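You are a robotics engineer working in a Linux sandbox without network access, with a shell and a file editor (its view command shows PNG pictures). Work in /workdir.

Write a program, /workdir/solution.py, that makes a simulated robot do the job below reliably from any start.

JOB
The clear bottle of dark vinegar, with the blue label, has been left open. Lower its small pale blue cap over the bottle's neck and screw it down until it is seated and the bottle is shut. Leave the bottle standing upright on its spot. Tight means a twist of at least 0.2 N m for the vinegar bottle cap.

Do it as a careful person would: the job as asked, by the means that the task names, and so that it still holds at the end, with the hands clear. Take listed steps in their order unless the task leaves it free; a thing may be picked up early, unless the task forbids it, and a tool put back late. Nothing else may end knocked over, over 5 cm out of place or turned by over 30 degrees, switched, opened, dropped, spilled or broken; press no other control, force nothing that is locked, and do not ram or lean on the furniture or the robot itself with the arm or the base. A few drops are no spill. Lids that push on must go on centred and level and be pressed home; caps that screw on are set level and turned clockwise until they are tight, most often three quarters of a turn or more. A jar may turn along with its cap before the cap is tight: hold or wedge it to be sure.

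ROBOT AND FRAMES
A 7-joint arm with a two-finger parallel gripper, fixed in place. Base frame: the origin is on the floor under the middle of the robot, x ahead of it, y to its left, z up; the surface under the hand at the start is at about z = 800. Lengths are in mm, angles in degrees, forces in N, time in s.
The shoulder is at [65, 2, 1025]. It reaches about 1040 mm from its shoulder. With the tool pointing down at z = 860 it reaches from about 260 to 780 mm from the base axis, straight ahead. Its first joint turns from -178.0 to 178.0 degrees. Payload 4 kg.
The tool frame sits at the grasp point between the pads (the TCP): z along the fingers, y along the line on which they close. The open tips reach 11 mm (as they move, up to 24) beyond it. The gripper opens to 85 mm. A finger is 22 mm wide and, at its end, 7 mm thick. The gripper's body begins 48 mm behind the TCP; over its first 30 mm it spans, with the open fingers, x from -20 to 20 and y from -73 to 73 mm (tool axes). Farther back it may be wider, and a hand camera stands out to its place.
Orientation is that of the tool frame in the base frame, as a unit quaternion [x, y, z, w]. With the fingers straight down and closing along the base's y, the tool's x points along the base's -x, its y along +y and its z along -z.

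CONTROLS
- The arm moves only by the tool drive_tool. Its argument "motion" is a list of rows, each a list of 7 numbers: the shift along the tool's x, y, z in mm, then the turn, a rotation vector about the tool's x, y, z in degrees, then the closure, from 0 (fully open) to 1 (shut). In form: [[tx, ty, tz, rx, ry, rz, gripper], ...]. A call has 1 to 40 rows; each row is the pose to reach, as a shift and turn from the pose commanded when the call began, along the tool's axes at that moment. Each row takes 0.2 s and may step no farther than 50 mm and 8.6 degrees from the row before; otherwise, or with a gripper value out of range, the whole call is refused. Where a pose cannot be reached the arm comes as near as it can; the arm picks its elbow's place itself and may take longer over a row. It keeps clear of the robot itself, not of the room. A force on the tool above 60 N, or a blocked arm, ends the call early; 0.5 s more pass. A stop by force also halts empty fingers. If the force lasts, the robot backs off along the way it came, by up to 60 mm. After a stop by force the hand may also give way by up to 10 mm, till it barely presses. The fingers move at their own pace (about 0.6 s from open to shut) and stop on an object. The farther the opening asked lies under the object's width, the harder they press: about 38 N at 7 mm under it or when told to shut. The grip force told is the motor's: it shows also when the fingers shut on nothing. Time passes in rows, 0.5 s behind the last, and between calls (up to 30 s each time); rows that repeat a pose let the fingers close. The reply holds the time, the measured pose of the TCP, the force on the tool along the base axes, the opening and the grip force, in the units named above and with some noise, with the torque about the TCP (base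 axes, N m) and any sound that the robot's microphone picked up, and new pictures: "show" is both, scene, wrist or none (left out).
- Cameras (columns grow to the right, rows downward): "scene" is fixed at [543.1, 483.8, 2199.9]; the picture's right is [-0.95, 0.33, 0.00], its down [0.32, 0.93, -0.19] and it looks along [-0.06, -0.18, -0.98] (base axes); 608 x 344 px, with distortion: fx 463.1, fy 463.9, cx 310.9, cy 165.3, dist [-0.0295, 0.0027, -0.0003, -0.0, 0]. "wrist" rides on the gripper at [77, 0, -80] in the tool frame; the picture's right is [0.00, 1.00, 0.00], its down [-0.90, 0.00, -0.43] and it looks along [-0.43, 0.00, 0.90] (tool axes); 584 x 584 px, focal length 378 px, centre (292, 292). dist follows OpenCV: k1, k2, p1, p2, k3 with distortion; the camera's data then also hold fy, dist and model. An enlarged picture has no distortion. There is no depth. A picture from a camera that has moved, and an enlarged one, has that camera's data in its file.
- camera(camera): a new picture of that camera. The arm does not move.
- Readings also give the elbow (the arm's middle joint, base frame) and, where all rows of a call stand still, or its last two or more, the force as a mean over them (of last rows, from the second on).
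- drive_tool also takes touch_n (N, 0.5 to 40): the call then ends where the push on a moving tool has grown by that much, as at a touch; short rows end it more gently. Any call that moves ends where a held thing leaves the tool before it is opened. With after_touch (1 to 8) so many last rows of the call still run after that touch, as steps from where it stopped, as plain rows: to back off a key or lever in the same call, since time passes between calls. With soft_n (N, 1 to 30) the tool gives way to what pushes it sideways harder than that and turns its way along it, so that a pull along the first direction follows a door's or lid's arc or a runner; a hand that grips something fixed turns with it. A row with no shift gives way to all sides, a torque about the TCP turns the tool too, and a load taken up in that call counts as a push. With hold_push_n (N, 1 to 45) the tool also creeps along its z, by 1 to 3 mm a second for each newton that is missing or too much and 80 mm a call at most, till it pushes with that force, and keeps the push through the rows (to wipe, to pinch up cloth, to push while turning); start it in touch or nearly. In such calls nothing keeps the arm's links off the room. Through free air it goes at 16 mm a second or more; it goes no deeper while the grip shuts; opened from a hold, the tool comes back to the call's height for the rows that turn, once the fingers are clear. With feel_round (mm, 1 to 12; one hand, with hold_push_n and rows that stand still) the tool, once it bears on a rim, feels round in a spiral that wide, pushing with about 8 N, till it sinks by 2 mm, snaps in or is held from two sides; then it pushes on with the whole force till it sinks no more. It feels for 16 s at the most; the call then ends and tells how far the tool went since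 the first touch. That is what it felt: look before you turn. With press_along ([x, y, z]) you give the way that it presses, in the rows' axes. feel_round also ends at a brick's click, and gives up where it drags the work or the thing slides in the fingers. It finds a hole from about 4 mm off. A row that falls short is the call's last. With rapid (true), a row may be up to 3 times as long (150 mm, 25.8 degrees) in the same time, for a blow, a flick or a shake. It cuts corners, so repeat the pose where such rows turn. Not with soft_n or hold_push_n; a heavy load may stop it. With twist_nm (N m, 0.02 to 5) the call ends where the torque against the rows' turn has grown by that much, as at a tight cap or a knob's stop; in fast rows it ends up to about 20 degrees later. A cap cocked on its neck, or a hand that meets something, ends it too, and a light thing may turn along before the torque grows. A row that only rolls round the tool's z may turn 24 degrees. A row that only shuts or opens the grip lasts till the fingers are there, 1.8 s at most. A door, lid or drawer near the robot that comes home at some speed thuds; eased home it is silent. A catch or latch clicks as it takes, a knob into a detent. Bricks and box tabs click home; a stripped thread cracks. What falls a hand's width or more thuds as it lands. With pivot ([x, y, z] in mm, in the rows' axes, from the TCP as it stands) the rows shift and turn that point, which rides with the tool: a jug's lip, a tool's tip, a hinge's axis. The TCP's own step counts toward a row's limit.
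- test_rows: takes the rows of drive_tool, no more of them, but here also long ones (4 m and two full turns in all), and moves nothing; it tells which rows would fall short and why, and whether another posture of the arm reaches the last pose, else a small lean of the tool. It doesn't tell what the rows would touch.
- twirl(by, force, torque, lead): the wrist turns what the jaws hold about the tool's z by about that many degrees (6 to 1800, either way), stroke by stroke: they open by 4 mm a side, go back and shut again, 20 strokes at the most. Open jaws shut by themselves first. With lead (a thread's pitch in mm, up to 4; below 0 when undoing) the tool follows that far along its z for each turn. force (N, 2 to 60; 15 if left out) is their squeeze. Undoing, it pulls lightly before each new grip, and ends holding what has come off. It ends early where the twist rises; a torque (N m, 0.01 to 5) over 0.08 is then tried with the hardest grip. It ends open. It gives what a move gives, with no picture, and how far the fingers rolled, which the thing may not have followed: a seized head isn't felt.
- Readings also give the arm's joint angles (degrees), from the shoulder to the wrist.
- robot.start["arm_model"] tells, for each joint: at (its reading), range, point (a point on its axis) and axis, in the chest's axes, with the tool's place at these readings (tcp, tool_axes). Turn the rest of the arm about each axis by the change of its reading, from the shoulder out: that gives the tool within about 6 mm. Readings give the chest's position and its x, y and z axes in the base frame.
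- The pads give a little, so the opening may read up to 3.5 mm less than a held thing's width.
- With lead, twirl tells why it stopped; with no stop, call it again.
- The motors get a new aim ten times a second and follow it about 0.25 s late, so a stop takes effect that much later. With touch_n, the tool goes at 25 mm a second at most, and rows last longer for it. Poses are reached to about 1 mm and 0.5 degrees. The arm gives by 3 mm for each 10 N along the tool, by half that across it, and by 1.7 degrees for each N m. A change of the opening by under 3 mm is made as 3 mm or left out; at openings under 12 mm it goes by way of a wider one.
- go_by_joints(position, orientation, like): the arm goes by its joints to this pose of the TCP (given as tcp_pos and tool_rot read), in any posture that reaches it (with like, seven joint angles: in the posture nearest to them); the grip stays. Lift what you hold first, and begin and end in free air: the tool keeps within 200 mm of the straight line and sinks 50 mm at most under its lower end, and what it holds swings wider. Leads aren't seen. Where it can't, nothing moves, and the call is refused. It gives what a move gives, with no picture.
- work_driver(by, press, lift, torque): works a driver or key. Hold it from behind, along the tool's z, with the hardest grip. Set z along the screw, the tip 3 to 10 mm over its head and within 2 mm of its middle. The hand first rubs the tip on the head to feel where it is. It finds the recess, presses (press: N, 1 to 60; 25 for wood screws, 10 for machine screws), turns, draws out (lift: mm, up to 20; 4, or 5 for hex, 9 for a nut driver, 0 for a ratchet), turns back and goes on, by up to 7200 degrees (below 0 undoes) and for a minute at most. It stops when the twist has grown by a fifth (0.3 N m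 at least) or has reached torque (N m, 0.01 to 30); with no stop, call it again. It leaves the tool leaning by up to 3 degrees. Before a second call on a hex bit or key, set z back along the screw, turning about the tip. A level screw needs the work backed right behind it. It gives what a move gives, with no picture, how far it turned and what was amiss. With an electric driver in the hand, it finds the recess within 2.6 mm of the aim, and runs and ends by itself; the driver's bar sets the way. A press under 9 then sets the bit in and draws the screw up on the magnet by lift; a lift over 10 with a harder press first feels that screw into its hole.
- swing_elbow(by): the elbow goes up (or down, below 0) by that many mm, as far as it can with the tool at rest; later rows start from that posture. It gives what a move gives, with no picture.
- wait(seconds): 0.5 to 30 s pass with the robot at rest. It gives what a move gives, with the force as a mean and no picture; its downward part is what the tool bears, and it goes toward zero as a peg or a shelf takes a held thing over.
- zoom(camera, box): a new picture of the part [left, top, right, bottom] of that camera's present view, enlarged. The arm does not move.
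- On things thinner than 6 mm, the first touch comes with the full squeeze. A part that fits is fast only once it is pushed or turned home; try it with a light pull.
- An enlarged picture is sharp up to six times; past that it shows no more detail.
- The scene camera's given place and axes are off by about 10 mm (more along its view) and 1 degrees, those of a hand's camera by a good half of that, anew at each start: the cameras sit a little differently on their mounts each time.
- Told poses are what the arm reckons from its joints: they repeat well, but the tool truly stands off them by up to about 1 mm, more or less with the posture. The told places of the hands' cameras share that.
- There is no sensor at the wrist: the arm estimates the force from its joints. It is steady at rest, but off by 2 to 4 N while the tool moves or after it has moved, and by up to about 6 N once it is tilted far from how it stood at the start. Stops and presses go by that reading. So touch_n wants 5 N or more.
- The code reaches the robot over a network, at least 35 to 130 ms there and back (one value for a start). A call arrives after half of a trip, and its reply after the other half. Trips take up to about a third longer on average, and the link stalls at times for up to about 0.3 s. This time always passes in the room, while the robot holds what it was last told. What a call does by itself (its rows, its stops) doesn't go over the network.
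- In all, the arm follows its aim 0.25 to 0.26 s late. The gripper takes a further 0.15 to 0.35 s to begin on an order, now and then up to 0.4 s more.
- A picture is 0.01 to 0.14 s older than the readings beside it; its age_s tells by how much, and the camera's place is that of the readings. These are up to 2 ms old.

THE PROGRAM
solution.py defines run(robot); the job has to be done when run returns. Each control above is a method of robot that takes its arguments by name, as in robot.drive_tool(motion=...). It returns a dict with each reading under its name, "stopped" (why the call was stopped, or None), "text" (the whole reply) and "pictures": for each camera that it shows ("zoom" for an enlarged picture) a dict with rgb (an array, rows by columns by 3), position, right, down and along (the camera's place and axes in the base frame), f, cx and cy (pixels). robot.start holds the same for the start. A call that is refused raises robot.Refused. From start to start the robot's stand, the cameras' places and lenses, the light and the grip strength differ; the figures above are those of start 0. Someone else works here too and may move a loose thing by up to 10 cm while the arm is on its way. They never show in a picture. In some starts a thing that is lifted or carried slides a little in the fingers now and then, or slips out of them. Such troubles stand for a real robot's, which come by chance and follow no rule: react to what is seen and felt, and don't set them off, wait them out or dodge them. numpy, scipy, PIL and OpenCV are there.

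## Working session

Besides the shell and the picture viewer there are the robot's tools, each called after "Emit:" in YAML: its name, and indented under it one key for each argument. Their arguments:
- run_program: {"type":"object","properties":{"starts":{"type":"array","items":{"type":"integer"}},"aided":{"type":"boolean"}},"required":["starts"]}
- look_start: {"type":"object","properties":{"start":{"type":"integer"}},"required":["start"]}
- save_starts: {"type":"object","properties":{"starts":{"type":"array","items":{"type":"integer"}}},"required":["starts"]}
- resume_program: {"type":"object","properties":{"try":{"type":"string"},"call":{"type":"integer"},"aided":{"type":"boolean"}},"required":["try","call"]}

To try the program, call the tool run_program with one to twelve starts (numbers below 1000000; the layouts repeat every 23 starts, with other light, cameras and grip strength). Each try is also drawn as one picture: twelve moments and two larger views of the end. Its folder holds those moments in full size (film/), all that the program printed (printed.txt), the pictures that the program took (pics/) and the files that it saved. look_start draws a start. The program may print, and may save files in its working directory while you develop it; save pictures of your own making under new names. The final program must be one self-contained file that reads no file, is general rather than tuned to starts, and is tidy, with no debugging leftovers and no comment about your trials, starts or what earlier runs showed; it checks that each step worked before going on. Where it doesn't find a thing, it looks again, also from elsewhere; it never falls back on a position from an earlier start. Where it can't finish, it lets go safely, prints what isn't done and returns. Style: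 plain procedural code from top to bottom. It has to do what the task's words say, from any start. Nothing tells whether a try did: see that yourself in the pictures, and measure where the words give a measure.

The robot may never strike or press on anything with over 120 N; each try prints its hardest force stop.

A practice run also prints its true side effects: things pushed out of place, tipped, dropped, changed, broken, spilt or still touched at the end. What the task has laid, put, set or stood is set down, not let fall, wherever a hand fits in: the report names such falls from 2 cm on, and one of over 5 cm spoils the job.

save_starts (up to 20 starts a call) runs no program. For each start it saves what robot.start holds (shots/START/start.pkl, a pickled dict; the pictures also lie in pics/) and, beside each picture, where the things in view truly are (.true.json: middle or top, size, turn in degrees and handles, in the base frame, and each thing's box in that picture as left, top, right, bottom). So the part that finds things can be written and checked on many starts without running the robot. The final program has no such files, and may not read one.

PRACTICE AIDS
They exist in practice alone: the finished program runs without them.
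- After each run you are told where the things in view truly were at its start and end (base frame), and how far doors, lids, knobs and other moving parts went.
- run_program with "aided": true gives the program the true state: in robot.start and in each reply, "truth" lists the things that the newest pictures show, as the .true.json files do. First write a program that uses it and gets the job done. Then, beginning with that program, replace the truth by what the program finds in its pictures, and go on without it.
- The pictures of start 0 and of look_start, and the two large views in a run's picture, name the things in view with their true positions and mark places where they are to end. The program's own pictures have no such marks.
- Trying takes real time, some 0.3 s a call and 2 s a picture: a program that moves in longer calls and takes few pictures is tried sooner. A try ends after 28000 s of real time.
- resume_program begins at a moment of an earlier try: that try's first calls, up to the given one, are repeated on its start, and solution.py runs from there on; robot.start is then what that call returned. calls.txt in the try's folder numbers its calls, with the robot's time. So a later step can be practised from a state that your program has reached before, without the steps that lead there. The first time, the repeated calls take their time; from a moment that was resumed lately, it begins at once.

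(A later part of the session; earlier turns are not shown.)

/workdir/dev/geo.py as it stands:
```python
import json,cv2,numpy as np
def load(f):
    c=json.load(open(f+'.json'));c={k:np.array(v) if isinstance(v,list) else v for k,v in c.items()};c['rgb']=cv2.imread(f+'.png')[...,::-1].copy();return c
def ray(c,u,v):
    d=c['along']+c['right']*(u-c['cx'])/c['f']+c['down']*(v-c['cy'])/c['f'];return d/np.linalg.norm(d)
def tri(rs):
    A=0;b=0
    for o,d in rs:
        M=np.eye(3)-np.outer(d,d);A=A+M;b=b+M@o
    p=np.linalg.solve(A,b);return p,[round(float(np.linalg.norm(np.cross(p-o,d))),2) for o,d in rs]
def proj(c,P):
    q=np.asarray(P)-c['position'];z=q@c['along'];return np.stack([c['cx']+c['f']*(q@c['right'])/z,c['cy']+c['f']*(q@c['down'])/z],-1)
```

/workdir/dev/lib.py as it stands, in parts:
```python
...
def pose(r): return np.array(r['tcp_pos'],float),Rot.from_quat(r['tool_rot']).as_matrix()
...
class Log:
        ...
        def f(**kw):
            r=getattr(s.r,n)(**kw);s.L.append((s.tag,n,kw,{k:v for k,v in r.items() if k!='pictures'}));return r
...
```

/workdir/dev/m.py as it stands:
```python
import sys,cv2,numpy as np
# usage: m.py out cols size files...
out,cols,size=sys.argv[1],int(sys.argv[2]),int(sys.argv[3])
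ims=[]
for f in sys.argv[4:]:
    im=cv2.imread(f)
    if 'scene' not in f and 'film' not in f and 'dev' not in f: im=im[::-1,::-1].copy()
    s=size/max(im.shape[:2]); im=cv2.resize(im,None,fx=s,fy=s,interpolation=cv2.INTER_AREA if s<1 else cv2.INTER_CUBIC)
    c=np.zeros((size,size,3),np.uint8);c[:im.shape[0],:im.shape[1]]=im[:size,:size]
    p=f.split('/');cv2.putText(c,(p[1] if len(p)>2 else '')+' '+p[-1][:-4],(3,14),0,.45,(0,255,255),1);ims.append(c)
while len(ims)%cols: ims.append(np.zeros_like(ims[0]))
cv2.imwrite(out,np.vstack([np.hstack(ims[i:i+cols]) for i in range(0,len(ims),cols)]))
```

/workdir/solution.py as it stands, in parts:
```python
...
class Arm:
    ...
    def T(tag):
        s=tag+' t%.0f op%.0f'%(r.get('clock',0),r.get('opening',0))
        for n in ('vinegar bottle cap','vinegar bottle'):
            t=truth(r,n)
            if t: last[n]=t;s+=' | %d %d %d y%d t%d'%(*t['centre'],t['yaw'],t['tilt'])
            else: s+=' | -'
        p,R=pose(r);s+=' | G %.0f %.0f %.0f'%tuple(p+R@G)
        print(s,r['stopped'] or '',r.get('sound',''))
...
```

```bash
cd /workdir; python3 dev/m.py dev/v.png 4 440 runs/014_start0/pics/0{03_wrist,04_wrist,05_zoom,06_wrist,07_zoom,08_wrist,10_zoom,12_wrist,13_wrist,15_zoom,16_wrist,17_zoom}.png; python3 dev/m.py dev/v2.png 4 440 runs/014_start0/pics/0{18_wrist,19_zoom,20_wrist,23_wrist,25_wrist,27_zoom,28_wrist,29_zoom,30_wrist,31_wrist,33_zoom,34_wrist}.png
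```

```text
(no output)
```

View /workdir/dev/v.png

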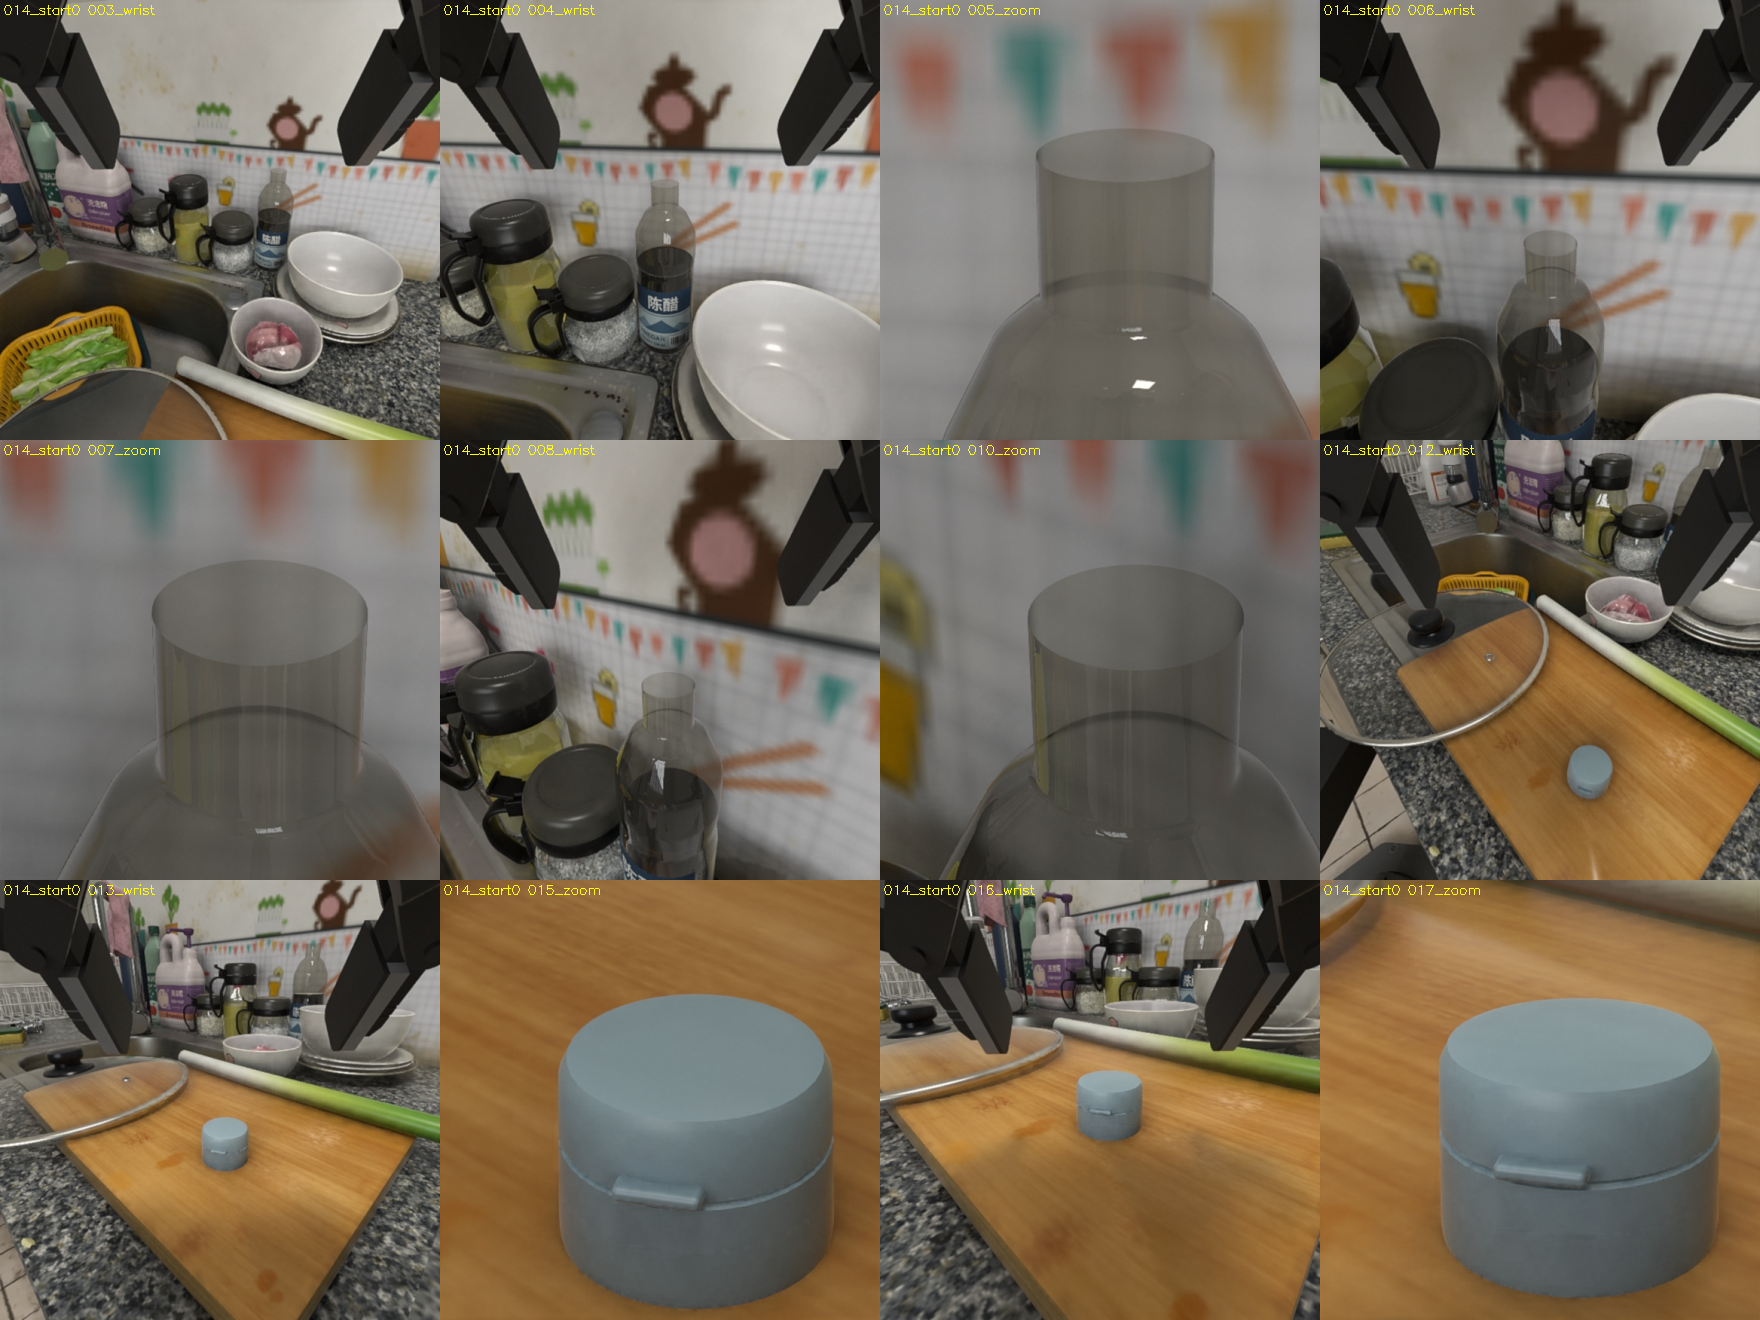

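View /workdir/dev/v2.png

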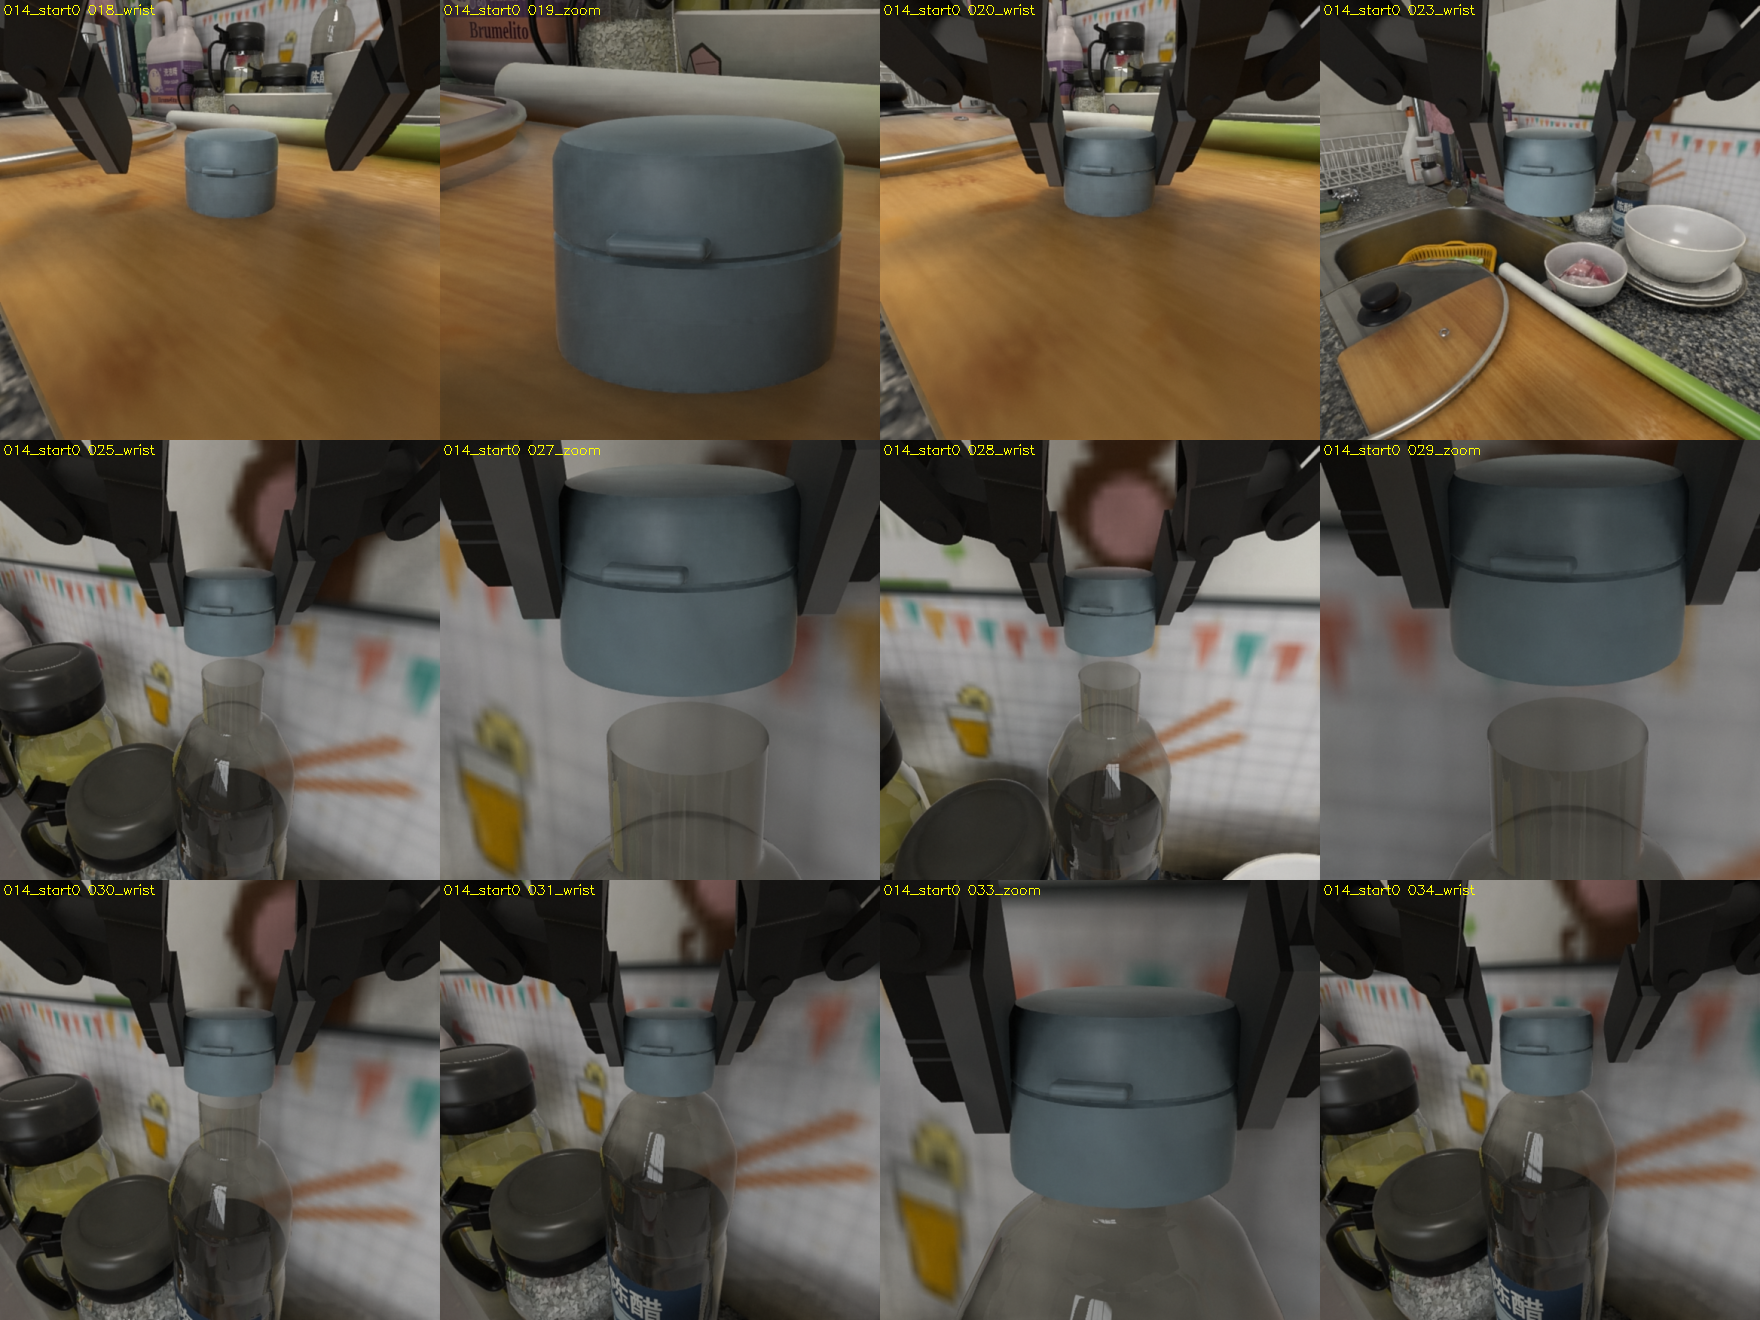

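```bash
cd /workdir; cat > dev/idx.py <<'E'
import pickle,glob,os,json,numpy as np
def index(run):
    L=pickle.load(open(run+'/log.pkl','rb'));return L
if __name__=='__main__':
    for s in [0,1,3,4,5,6,7,8,9,10,11,12]:
        print(s,' '.join(os.path.basename(f)[:-4].replace('_wrist','w').replace('_zoom','z').replace('_scene','s') for f in sorted(glob.glob(f'runs/014_start{s}/pics/*.png'))))
E
python3 dev/idx.py; cat runs/014_start0/pics/007_zoom.json; echo; cat runs/014_start0/pics/006_wrist.json; echo; cat runs/014_start0/pics/003_scene.json; echo; cat runs/014_start0/calls.txt | cut -c1-150 | head -40
```

```text
0 000s 000w 003s 003w 004w 005z 006w 007z 008w 010z 012w 013w 015z 016w 017z 018w 019z 020w 021w 023w 024w 025w 027z 028w 029z 030w 031w 033z 034w
1 000s 000w 003s 003w 004w 005z 006w 007z 008w 010z 012w 013w 015z 016w 017z 018w 019z 020w 021w 023w 024w 025w 027z 028w 029z 030w 031w 033z 034w
3 000s 000w 003s 003w 004w 005z 006w 007z 008w 010z 012w 013w 015z 016w 017z 018w 019z 020w 021w 023w 024w 025w 027z 028w 029z 030w 031w 033z 034w
4 000s 000w 003s 003w 004w 005z 006w 007z 008w 010z 012w 013w 015z 016w 017z 018w 019z 020w 022w 023w 024w 026w 027z 028w 029z 030w 031w 033z 034w
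5 000s 000w 003s 003w 004w 005z 006w 007z 008w 010z 012w 013w 015z 016w 017z 018w 019z 020w 021w 023w 024w 025w 027z 028w 029z 030w 031w 033z 034w
6 000s 000w 003s 003w 004w 005z 006w 007z 008w 010z 012w 013w 015z 016w 017z 018w 019z 020w 021w 023w 024w 025w 027z 028w 029z 030w 031w 033z 034w
7 000s 000w 003s 003w 004w 005z 006w 007z 008w 010z 012w 013w 015z 016w 017z 018w 019z 020w 022w 023w 024w 026w 027z 028w 029z 030w 032w 033z 034w
8 000s 000w 003s 003w 004w 005z 006w 007z 008w 010z 012w 013w 015z 016w 017z 018w 019z 020w 021w 023w 024w 025w 027z 028w 029z 030w 031w 033z 034w
9 000s 000w 003s 003w 004w 005z 006w 007z 008w 010z 012w 013w 015z 016w 017z 018w 019z 020w 021w 023w 024w 025w 027z 028w 029z 030w 031w 033z 034w
10 000s 000w 003s 003w 004w 005z 006w 007z 008w 010z 012w 013w 015z 016w 017z 018w 019z 020w 021w 023w 024w 025w 027z 028w 029z 030w 031w 033z 034w
11 000s 000w 003s 003w 004w 005z 006w 007z 008w 010z 012w 013w 015z 016w 017z 018w 019z 020w 021w 023w 024w 025w 027z 028w 029z 030w 031w 033z 034w
12 000s 000w 003s 003w 004w 005z 006w 007z 008w 010z 012w 013w 015z 016w 017z 018w 019z 020w 021w 023w 024w 025w 027z 028w 029z 030w 031w 033z 034w
{"position": [549.9, 440.9, 1068.1], "right": [-0.8116, 0.5842, -0.0022], "down": [0.2397, 0.3364, 0.9107], "along": [0.5327, 0.7386, -0.4131], "f": 1520.4, "cx": 294.0, "cy": 487.3, "age_s": 0.05}
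{"position": [549.9, 440.7, 1068.1], "right": [-0.8117, 0.5841, -0.0023], "down": [0.24, 0.3371, 0.9103], "along": [0.5325, 0.7383, -0.4138], "f": 377.5, "cx": 292.0, "cy": 292.0, "age_s": 0.047}
{"position": [543.1, 483.8, 2199.9], "right": [-0.9456, 0.3253, 0.0], "down": [0.3195, 0.9289, -0.1871], "along": [-0.0608, -0.1769, -0.9823], "f": 463.1, "cx": 310.9, "cy": 165.3, "fy": 463.9, "dist": [-0.0295, 0.0027, -0.0003, -0.0, 0], "model": "radial", "age_s": 0.033}
1 14.1 s go_by_joints
2 14.8 s drive_tool
3 16.7 s drive_tool
4 16.8 s zoom
5 18.2 s drive_tool
6 18.2 s zoom
7 19.9 s drive_tool
8 19.9 s zoom
9 21.6 s drive_tool
10 23.9 s drive_tool
11 25.5 s drive_tool
12 25.6 s zoom
13 26.7 s drive_tool
14 26.8 s zoom
15 28.0 s drive_tool
16 28.1 s zoom
17 29.6 s drive_tool
18 31.0 s drive_tool
19 32.4 s drive_tool
20 35.5 s drive_tool
21 37.2 s drive_tool
22 37.3 s zoom
23 39.4 s drive_tool
24 39.5 s zoom
25 41.0 s drive_tool
26 45.3 s drive_tool
27 45.3 s zoom
28 46.5 s drive_tool
```

```bash
cd /workdir; python3 dev/m.py dev/v.png 4 400 runs/014_start*/pics/003_wrist.png; python3 dev/m.py dev/v2.png 4 400 runs/014_start*/pics/027_zoom.png
```

```text
(no output)
```

View /workdir/dev/v.png

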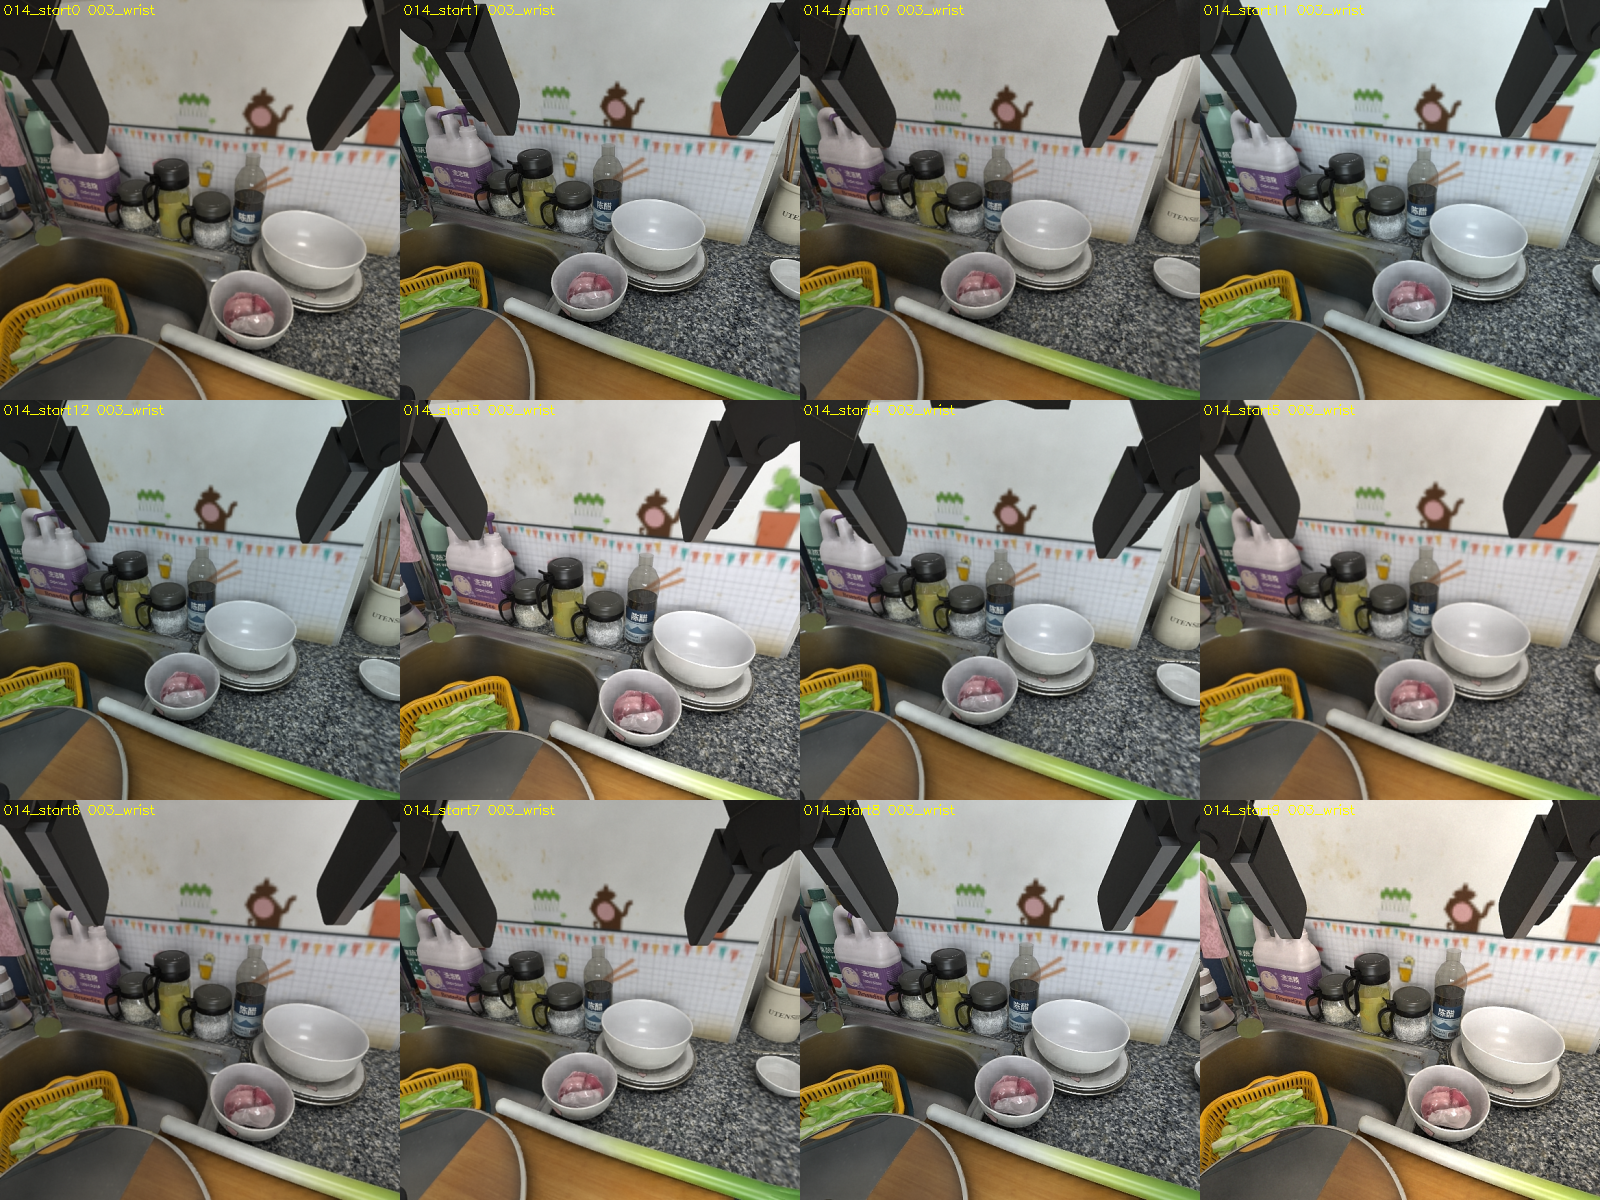

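View /workdir/dev/v2.png

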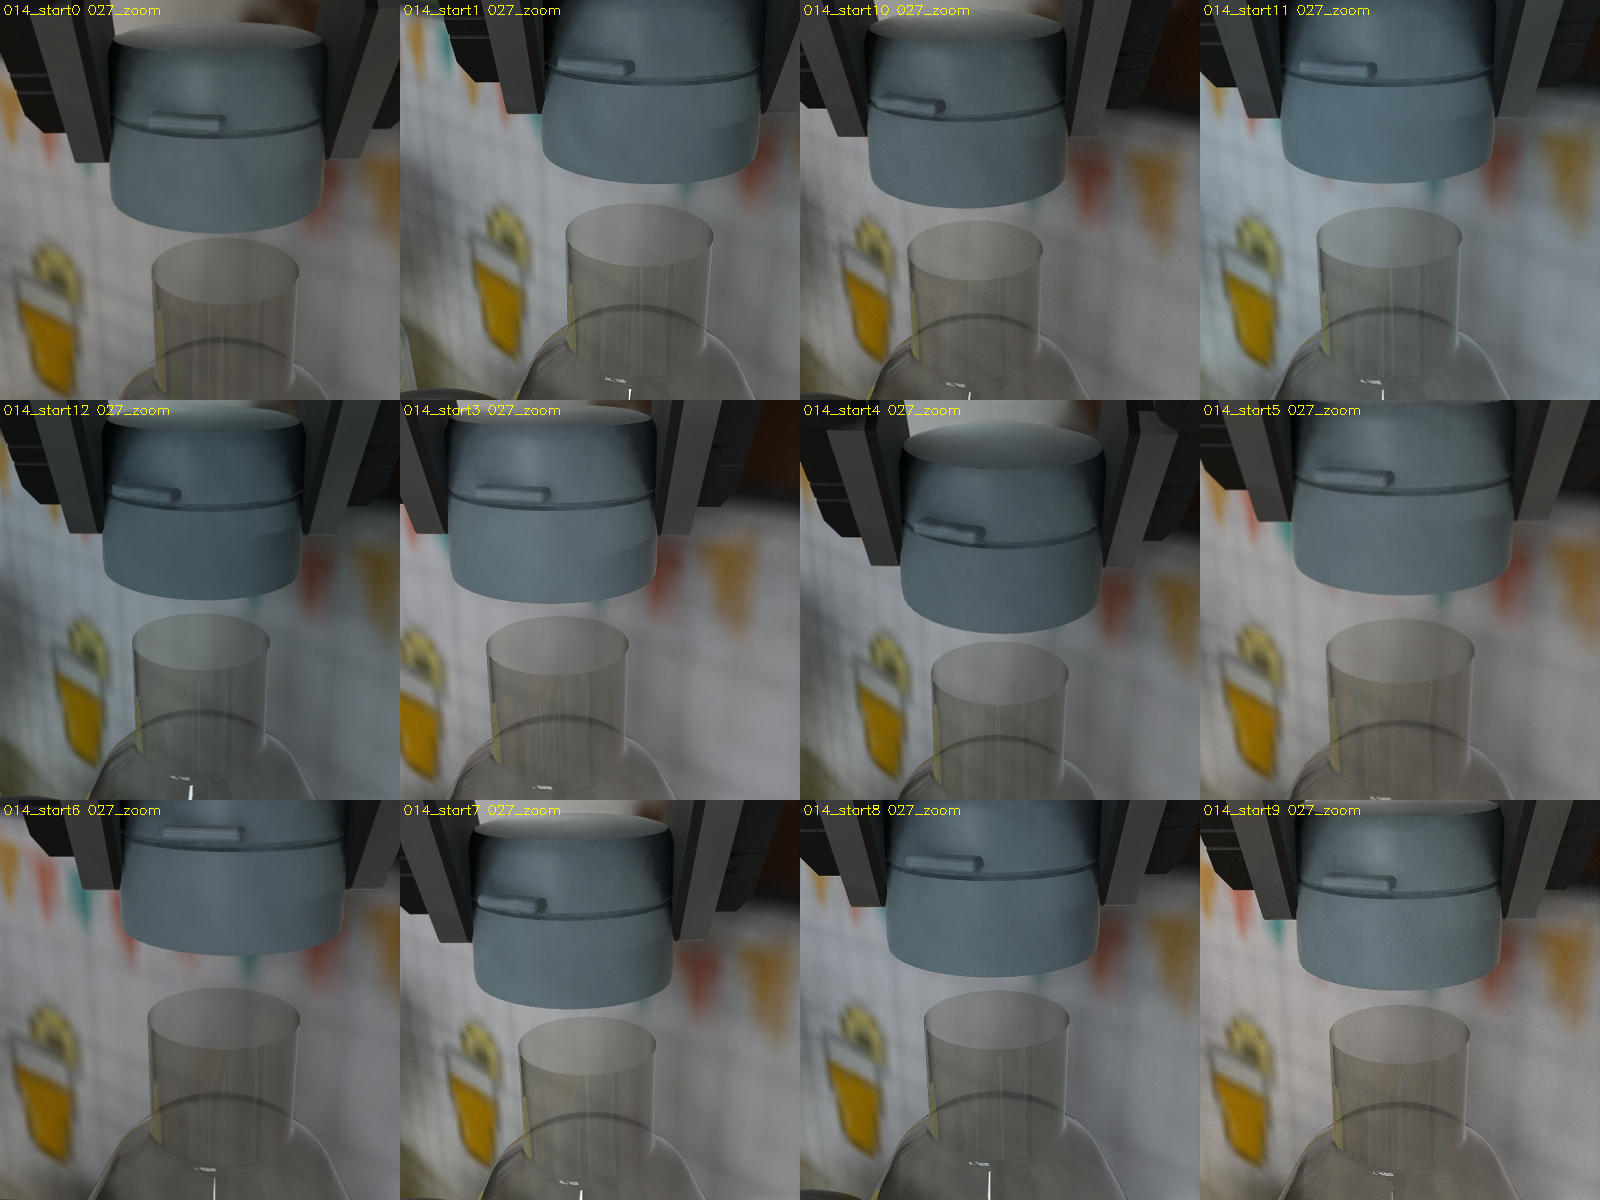

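```bash
cd /workdir; cat > dev/f1.py <<'E'
import sys;sys.path.insert(0,'dev')
from geo import *;from lib import *
import pickle
ims=[]
for s in (0,4,6):
    c=load(f'runs/014_start{s}/pics/003_wrist');L=pickle.load(open(f'runs/014_start{s}/log.pkl','rb'))
    r=L[1][3];p,R=pose(r)
    print(s,'cam in tool',np.round(R.T@(c['position']-p),1),np.round(R.T@c['right'],3),np.round(R.T@c['along'],3),c['f'],r['opening'])
    im=cv2.resize(c['rgb'][...,::-1],None,fx=3,fy=3,interpolation=cv2.INTER_CUBIC)
    im=(255*(im/255.)**.6).astype(np.uint8)
    for sg in (-1,1):
        for x in (-11,11):
            for y in (42.5,49.5):
                for z in (11,-20):
                    u=(proj(c,p+R@[x,sg*y,z])+.0)*3
                    cv2.circle(im,tuple(np.round(u).astype(int)),3,(0,0,255) if x>0 else (0,255,0),-1)
    ims.append(im[::-1,::-1][150:760])
cv2.imwrite('dev/v.png',np.vstack(ims))
E
python3 dev/f1.py
```

```text
0 cam in tool [ 77.2  -0.7 -80.1] [0.    1.    0.001] [-0.43  -0.001  0.903] 377.5 85.1
4 cam in tool [ 76.7  -0.8 -79.4] [ 0.     1.    -0.002] [-0.429  0.002  0.903] 377.5 85.2
6 cam in tool [ 77.2   0.3 -79.8] [ 0.001  1.    -0.   ] [-0.43   0.001  0.903] 377.5 85.3
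```

View /workdir/dev/v.png

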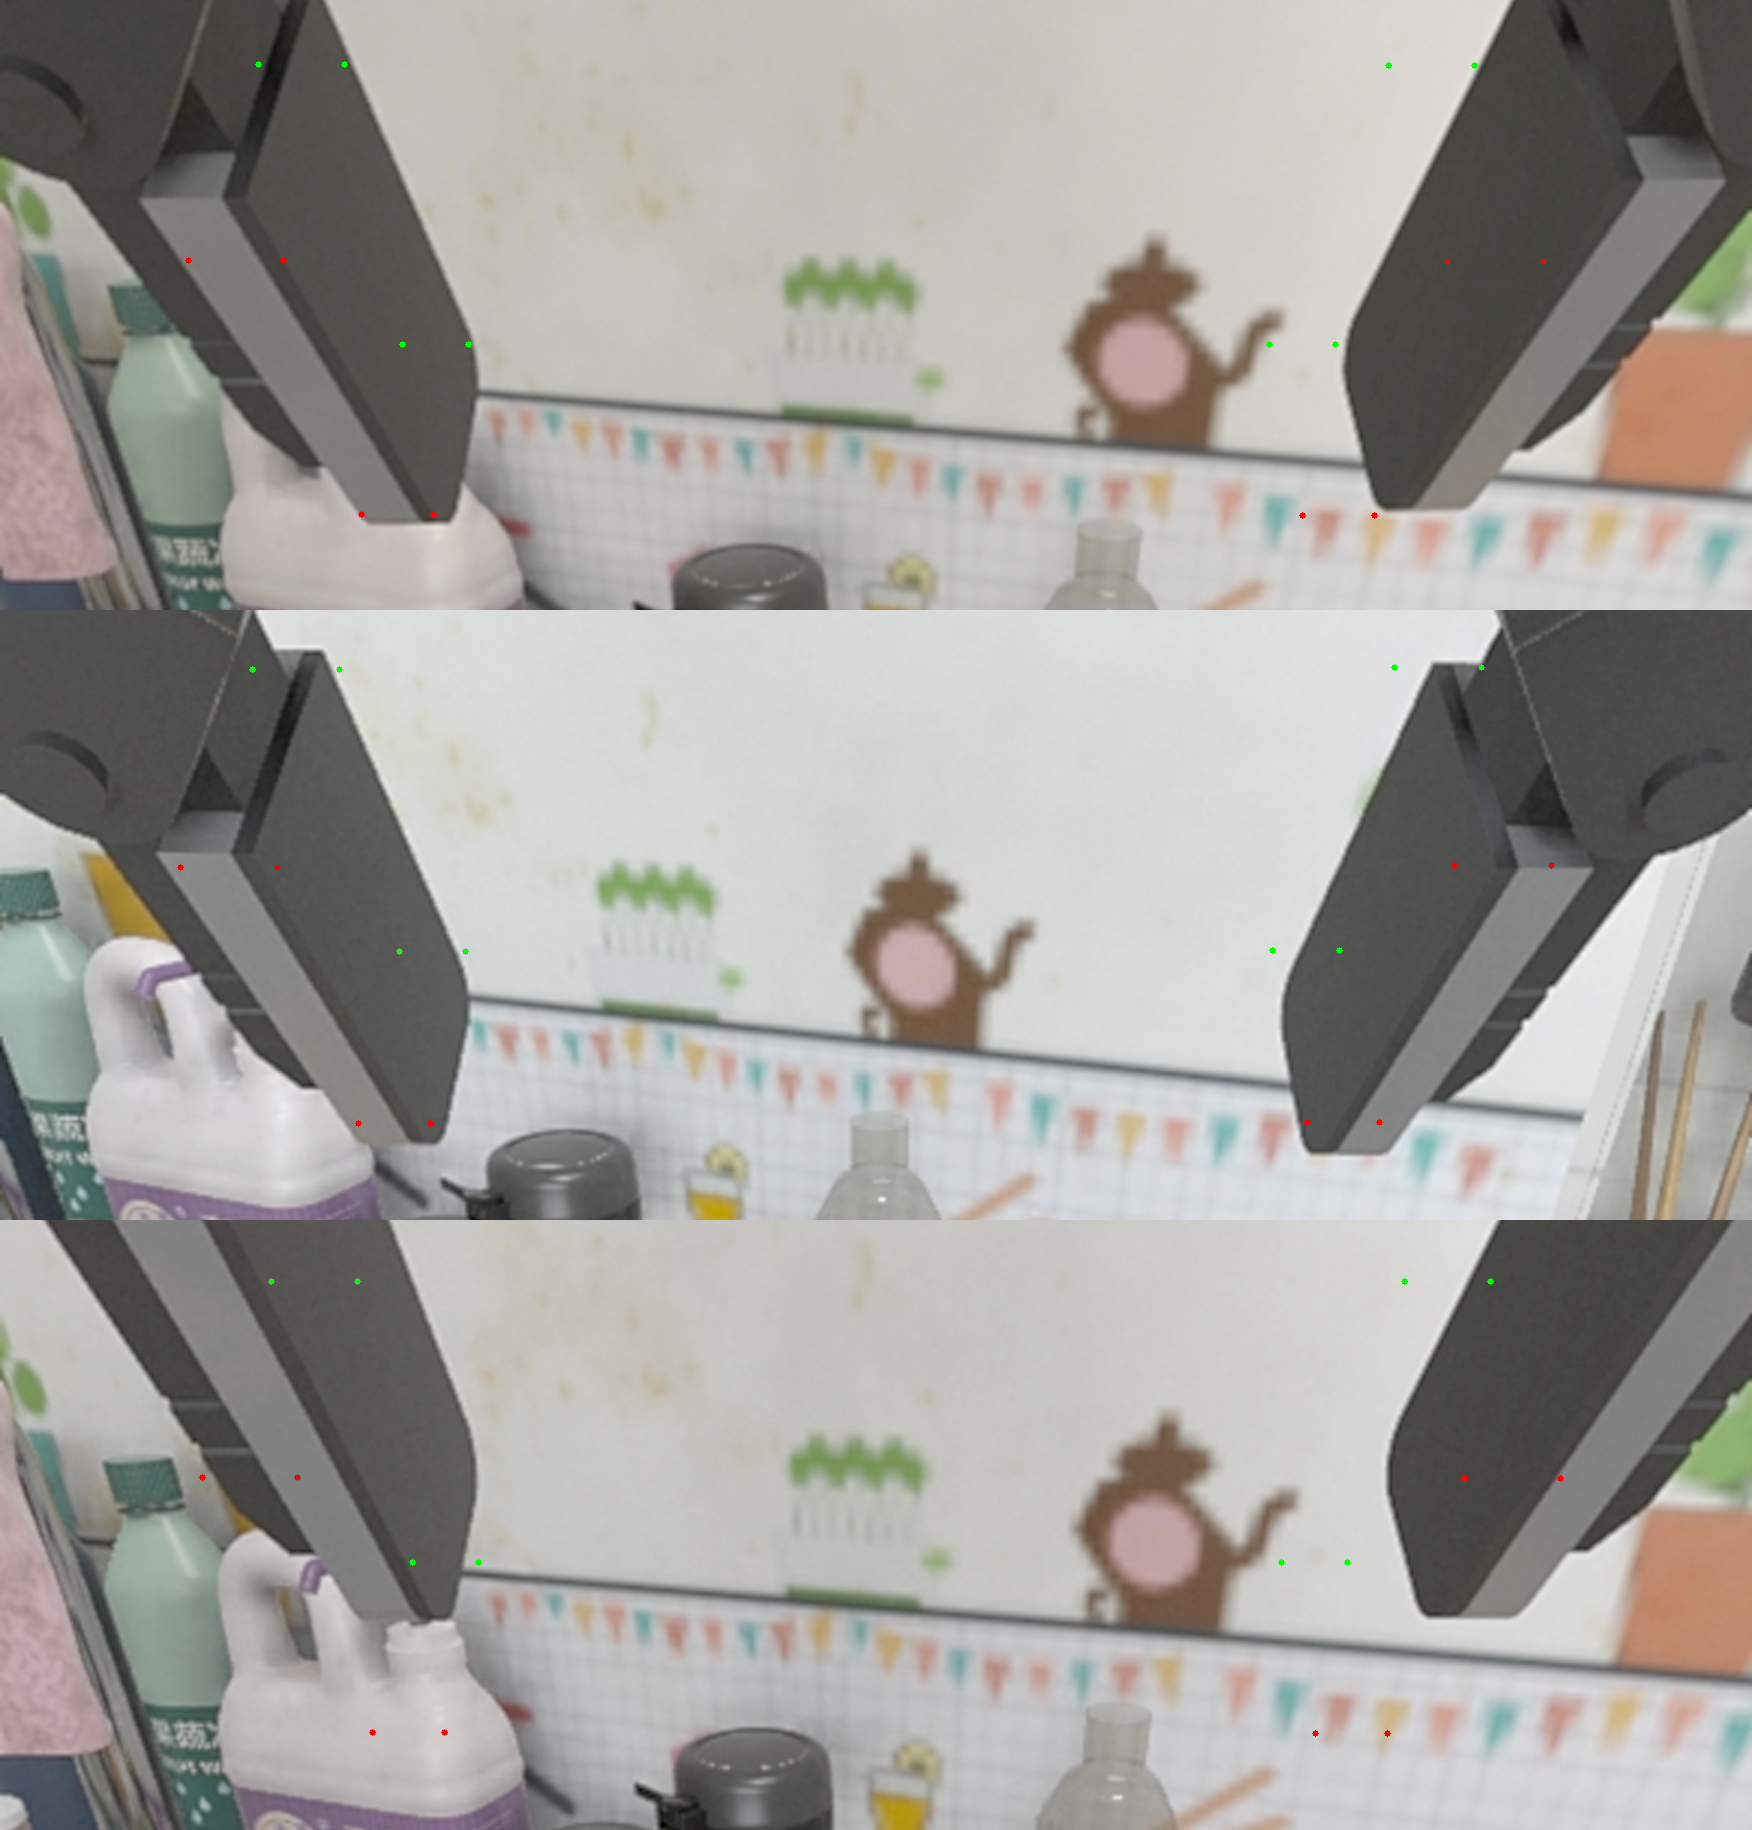

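```bash
cd /workdir; cat > dev/data.py <<'E'
import sys;sys.path.insert(0,'/workdir/dev')
import json,cv2,numpy as np,pickle,glob,os
from scipy.spatial.transform import Rotation as Rot
def load(f):
    c=json.load(open(f+'.json'));c={k:np.array(v) if isinstance(v,list) else v for k,v in c.items()};c['rgb']=cv2.imread(f+'.png')[...,::-1].copy();return c
def pose(r): return np.array(r['tcp_pos'],float),Rot.from_quat(r['tool_rot']).as_matrix()
def truth(r,name):
    for x in r.get('truth') or []:
        if x['name']==name: return x
NAMES='far mid midz near1 near1z near2 near2z over app120 app120z app50 app50z app0 app0z grip lift up carry ab1 ab1z ab2 ab2z ab3 on onz open'.split()
S=[0,1,3,4,5,6,7,8,9,10,11,12]
def run14(s):
    d=f'/workdir/runs/014_start{s}';L=pickle.load(open(d+'/log.pkl','rb'))
    fs=[f[:-4] for f in sorted(glob.glob(d+'/pics/*.png')) if 'scene' not in f][1:]
    out={};i=0;last=None
    for tag,n,kw,r in L:
        if 'tcp_pos' in r:last=r
        if n=='zoom' or kw.get('show') in('wrist','both'):
            c=load(fs[i]);c['r']=last;out[NAMES[i]]=c;i+=1
    return out
if __name__=='__main__':
    for s in (0,6):
        D=run14(s)
        for k,c in D.items():
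            p,R=pose(c['r']);print(s,k,np.round(R.T@(c['position']-p),2),np.round(R.T@c['along'],4),c['f'],c['cx'],c['cy'],c['r']['opening']) if k in NAMES[:12] else 0
    print(truth(D['far']['r'],'vinegar bottle'),truth(D['far']['r'],'vinegar bottle cap'))
    print(D['far']['r']['text'])
E
python3 dev/data.py; python3 - <<'E'
import pickle
s=pickle.load(open('/workdir/shots/0/start.pkl','rb'));print(s.keys());print(s['text'][:1500]); print({k:(v if k!='rgb' else v.shape) for k,v in s['pictures']['scene'].items()})
E
```

```text
0 far [ 77.21  -0.67 -80.08] [-4.303e-01 -7.000e-04  9.026e-01] 377.5 292.0 292.0 85.1
0 mid [ 77.66  -0.63 -79.79] [-0.431  -0.      0.9023] 377.5 292.0 292.0 85.1
0 midz [ 78.36  -0.49 -79.47] [-4.306e-01  5.000e-04  9.026e-01] 2370.5 301.4 69.1 85.1
0 near1 [ 77.58  -0.49 -79.88] [-4.311e-01 -2.000e-04  9.022e-01] 377.5 292.0 292.0 85.1
0 near1z [ 77.45  -0.37 -79.77] [-4.319e-01 -2.000e-04  9.019e-01] 1520.4 294.0 487.3 85.1
0 near2 [ 77.76  -0.21 -79.98] [-4.310e-01 -9.000e-04  9.023e-01] 377.5 292.0 292.0 85.1
0 near2z [ 77.6   -0.19 -79.85] [-0.4315 -0.0013  0.9021] 1520.4 290.0 483.3 85.1
0 over [ 77.83  -0.48 -79.94] [-0.4309 -0.0012  0.9023] 377.5 292.0 292.0 85.1
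0 app120 [ 7.750e+01  8.000e-02 -8.009e+01] [-0.4313 -0.0021  0.9022] 377.5 292.0 292.0 77.1
0 app120z [ 7.793e+01  8.000e-02 -8.019e+01] [-0.4304 -0.0028  0.9026] 2204.6 280.3 560.6 77.1
0 app50 [ 77.75  -0.4  -80.12] [-4.311e-01 -3.000e-04  9.023e-01] 377.5 292.0 292.0 77.1
0 app50z [ 77.77  -0.3  -80.26] [-4.307e-01 -6.000e-04  9.025e-01] 1609.2 294.1 260.0 77.1
6 far [ 77.24   0.3  -79.82] [-4.304e-01  9.000e-04  9.026e-01] 377.5 292.0 292.0 85.3
6 mid [ 77.25   0.56 -79.93] [-4.298e-01 -1.000e-04  9.030e-01] 377.5 292.0 292.0 85.3
6 midz [ 78.08   0.95 -79.71] [-4.311e-01 -6.000e-04  9.023e-01] 2370.5 320.3 75.4 85.3
6 near1 [ 7.724e+01  7.000e-02 -7.986e+01] [-0.4306  0.0018  0.9026] 377.5 292.0 292.0 85.3
6 near1z [ 7.730e+01  1.000e-02 -7.991e+01] [-0.4307  0.0018  0.9025] 1531.0 287.9 490.7 85.3
6 near2 [ 76.85   0.34 -79.95] [-4.286e-01  8.000e-04  9.035e-01] 377.5 292.0 292.0 85.3
6 near2z [ 76.91   0.34 -79.87] [-4.286e-01  8.000e-04  9.035e-01] 1499.7 294.0 492.6 85.3
6 over [ 76.94   0.64 -79.46] [-4.301e-01 -3.000e-04  9.028e-01] 377.5 292.0 292.0 85.3
6 app120 [ 77.21   0.54 -79.79] [-0.4309  0.0011  0.9025] 377.5 292.0 292.0 77.3
6 app120z [ 77.51   0.24 -80.05] [-4.298e-01  1.000e-04  9.030e-01] 2226.9 312.6 560.4 77.3
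6 app50 [ 77.17   0.41 -79.7 ] [-4.308e-01 -7.000e-04  9.025e-01] 377.5 292.0 292.0 77.3
6 app50z [ 77.17   0.41 -79.7 ] [-4.308e-01 -7.000e-04  9.025e-01] 1597.5 292.0 262.4 77.3
{'name': 'vinegar bottle', 'centre': [628.0, 549.0, 899.0], 'size': [62.0, 62.0, 198.0], 'yaw': -31.0, 'tilt': 0, 'foot_top_z': [800.0, 998.0]} {'name': 'vinegar bottle cap', 'centre': [452.0, 142.0, 831.0], 'size': [36.0, 34.0, 27.0], 'yaw': -45.0, 'tilt': 0, 'foot_top_z': [818.0, 845.0]}
clock: 13.4
tcp_pos: [390.1, 269.2, 1139.5]
tool_rot: [-0.511, 0.805, 0.162, 0.252]
contact_force: [-0.5, 1.8, -0.9]
torque: [-0.3, 0.08, -0.21]
opening: 85.3
gripper_force: 0.1
joint angles: [21.0, -4.4, -1.6, 103.7, -27.7, 56.7, -127.3]
elbow: [32.1, -16.9, 1444.0]
joints allow a turn about the tool's z of: [50.0, -300.0]
chest position: [0.1, -0.2, 1024.7]
chest axes: [[1.0, 0.0, 0.0], [0.0, 1.0, 0.0], [0.0, 0.0, 1.0]]
dict_keys(['stopped', 'text', 'clock', 'tcp_pos', 'tool_rot', 'contact_force', 'torque', 'opening', 'gripper_force', 'joint angles', 'elbow', 'chest position', 'chest axes', 'pictures', 'arm_model'])
clock: 0.0
tcp_pos: [375.3, 32.6, 1165.8]
tool_rot: [0.0, 1.0, 0.0, 0.001]
contact_force: [0.0, 0.0, 0.0]
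torque: [0.0, 0.0, 0.0]
opening: 85.1
gripper_force: 0.1
joint angles: [114.9, -28.7, 68.8, 85.6, 27.5, 103.9, 138.3]
elbow: [152.0, -174.1, 1397.0]
chest position: [-0.1, -0.1, 1024.7]
chest axes: [[1.0, 0.0004, 0.0], [-0.0004, 1.0, 0.0], [0.0, 0.0, 1.0]]
{'position': array([ 543.1,  483.8, 2199.9]), 'right': array([-0.9456,  0.3253,  0.    ]), 'down': array([ 0.3195,  0.9289, -0.1871]), 'along': array([-0.0608, -0.1769, -0.9823]), 'f': 463.1, 'cx': 310.9, 'cy': 165.3, 'fy': 463.9, 'dist': array([-0.0295,  0.0027, -0.0003, -0.    ,  0.    ]), 'model': 'radial', 'age_s': 0.051, 'rgb': (344, 608, 3)}
```

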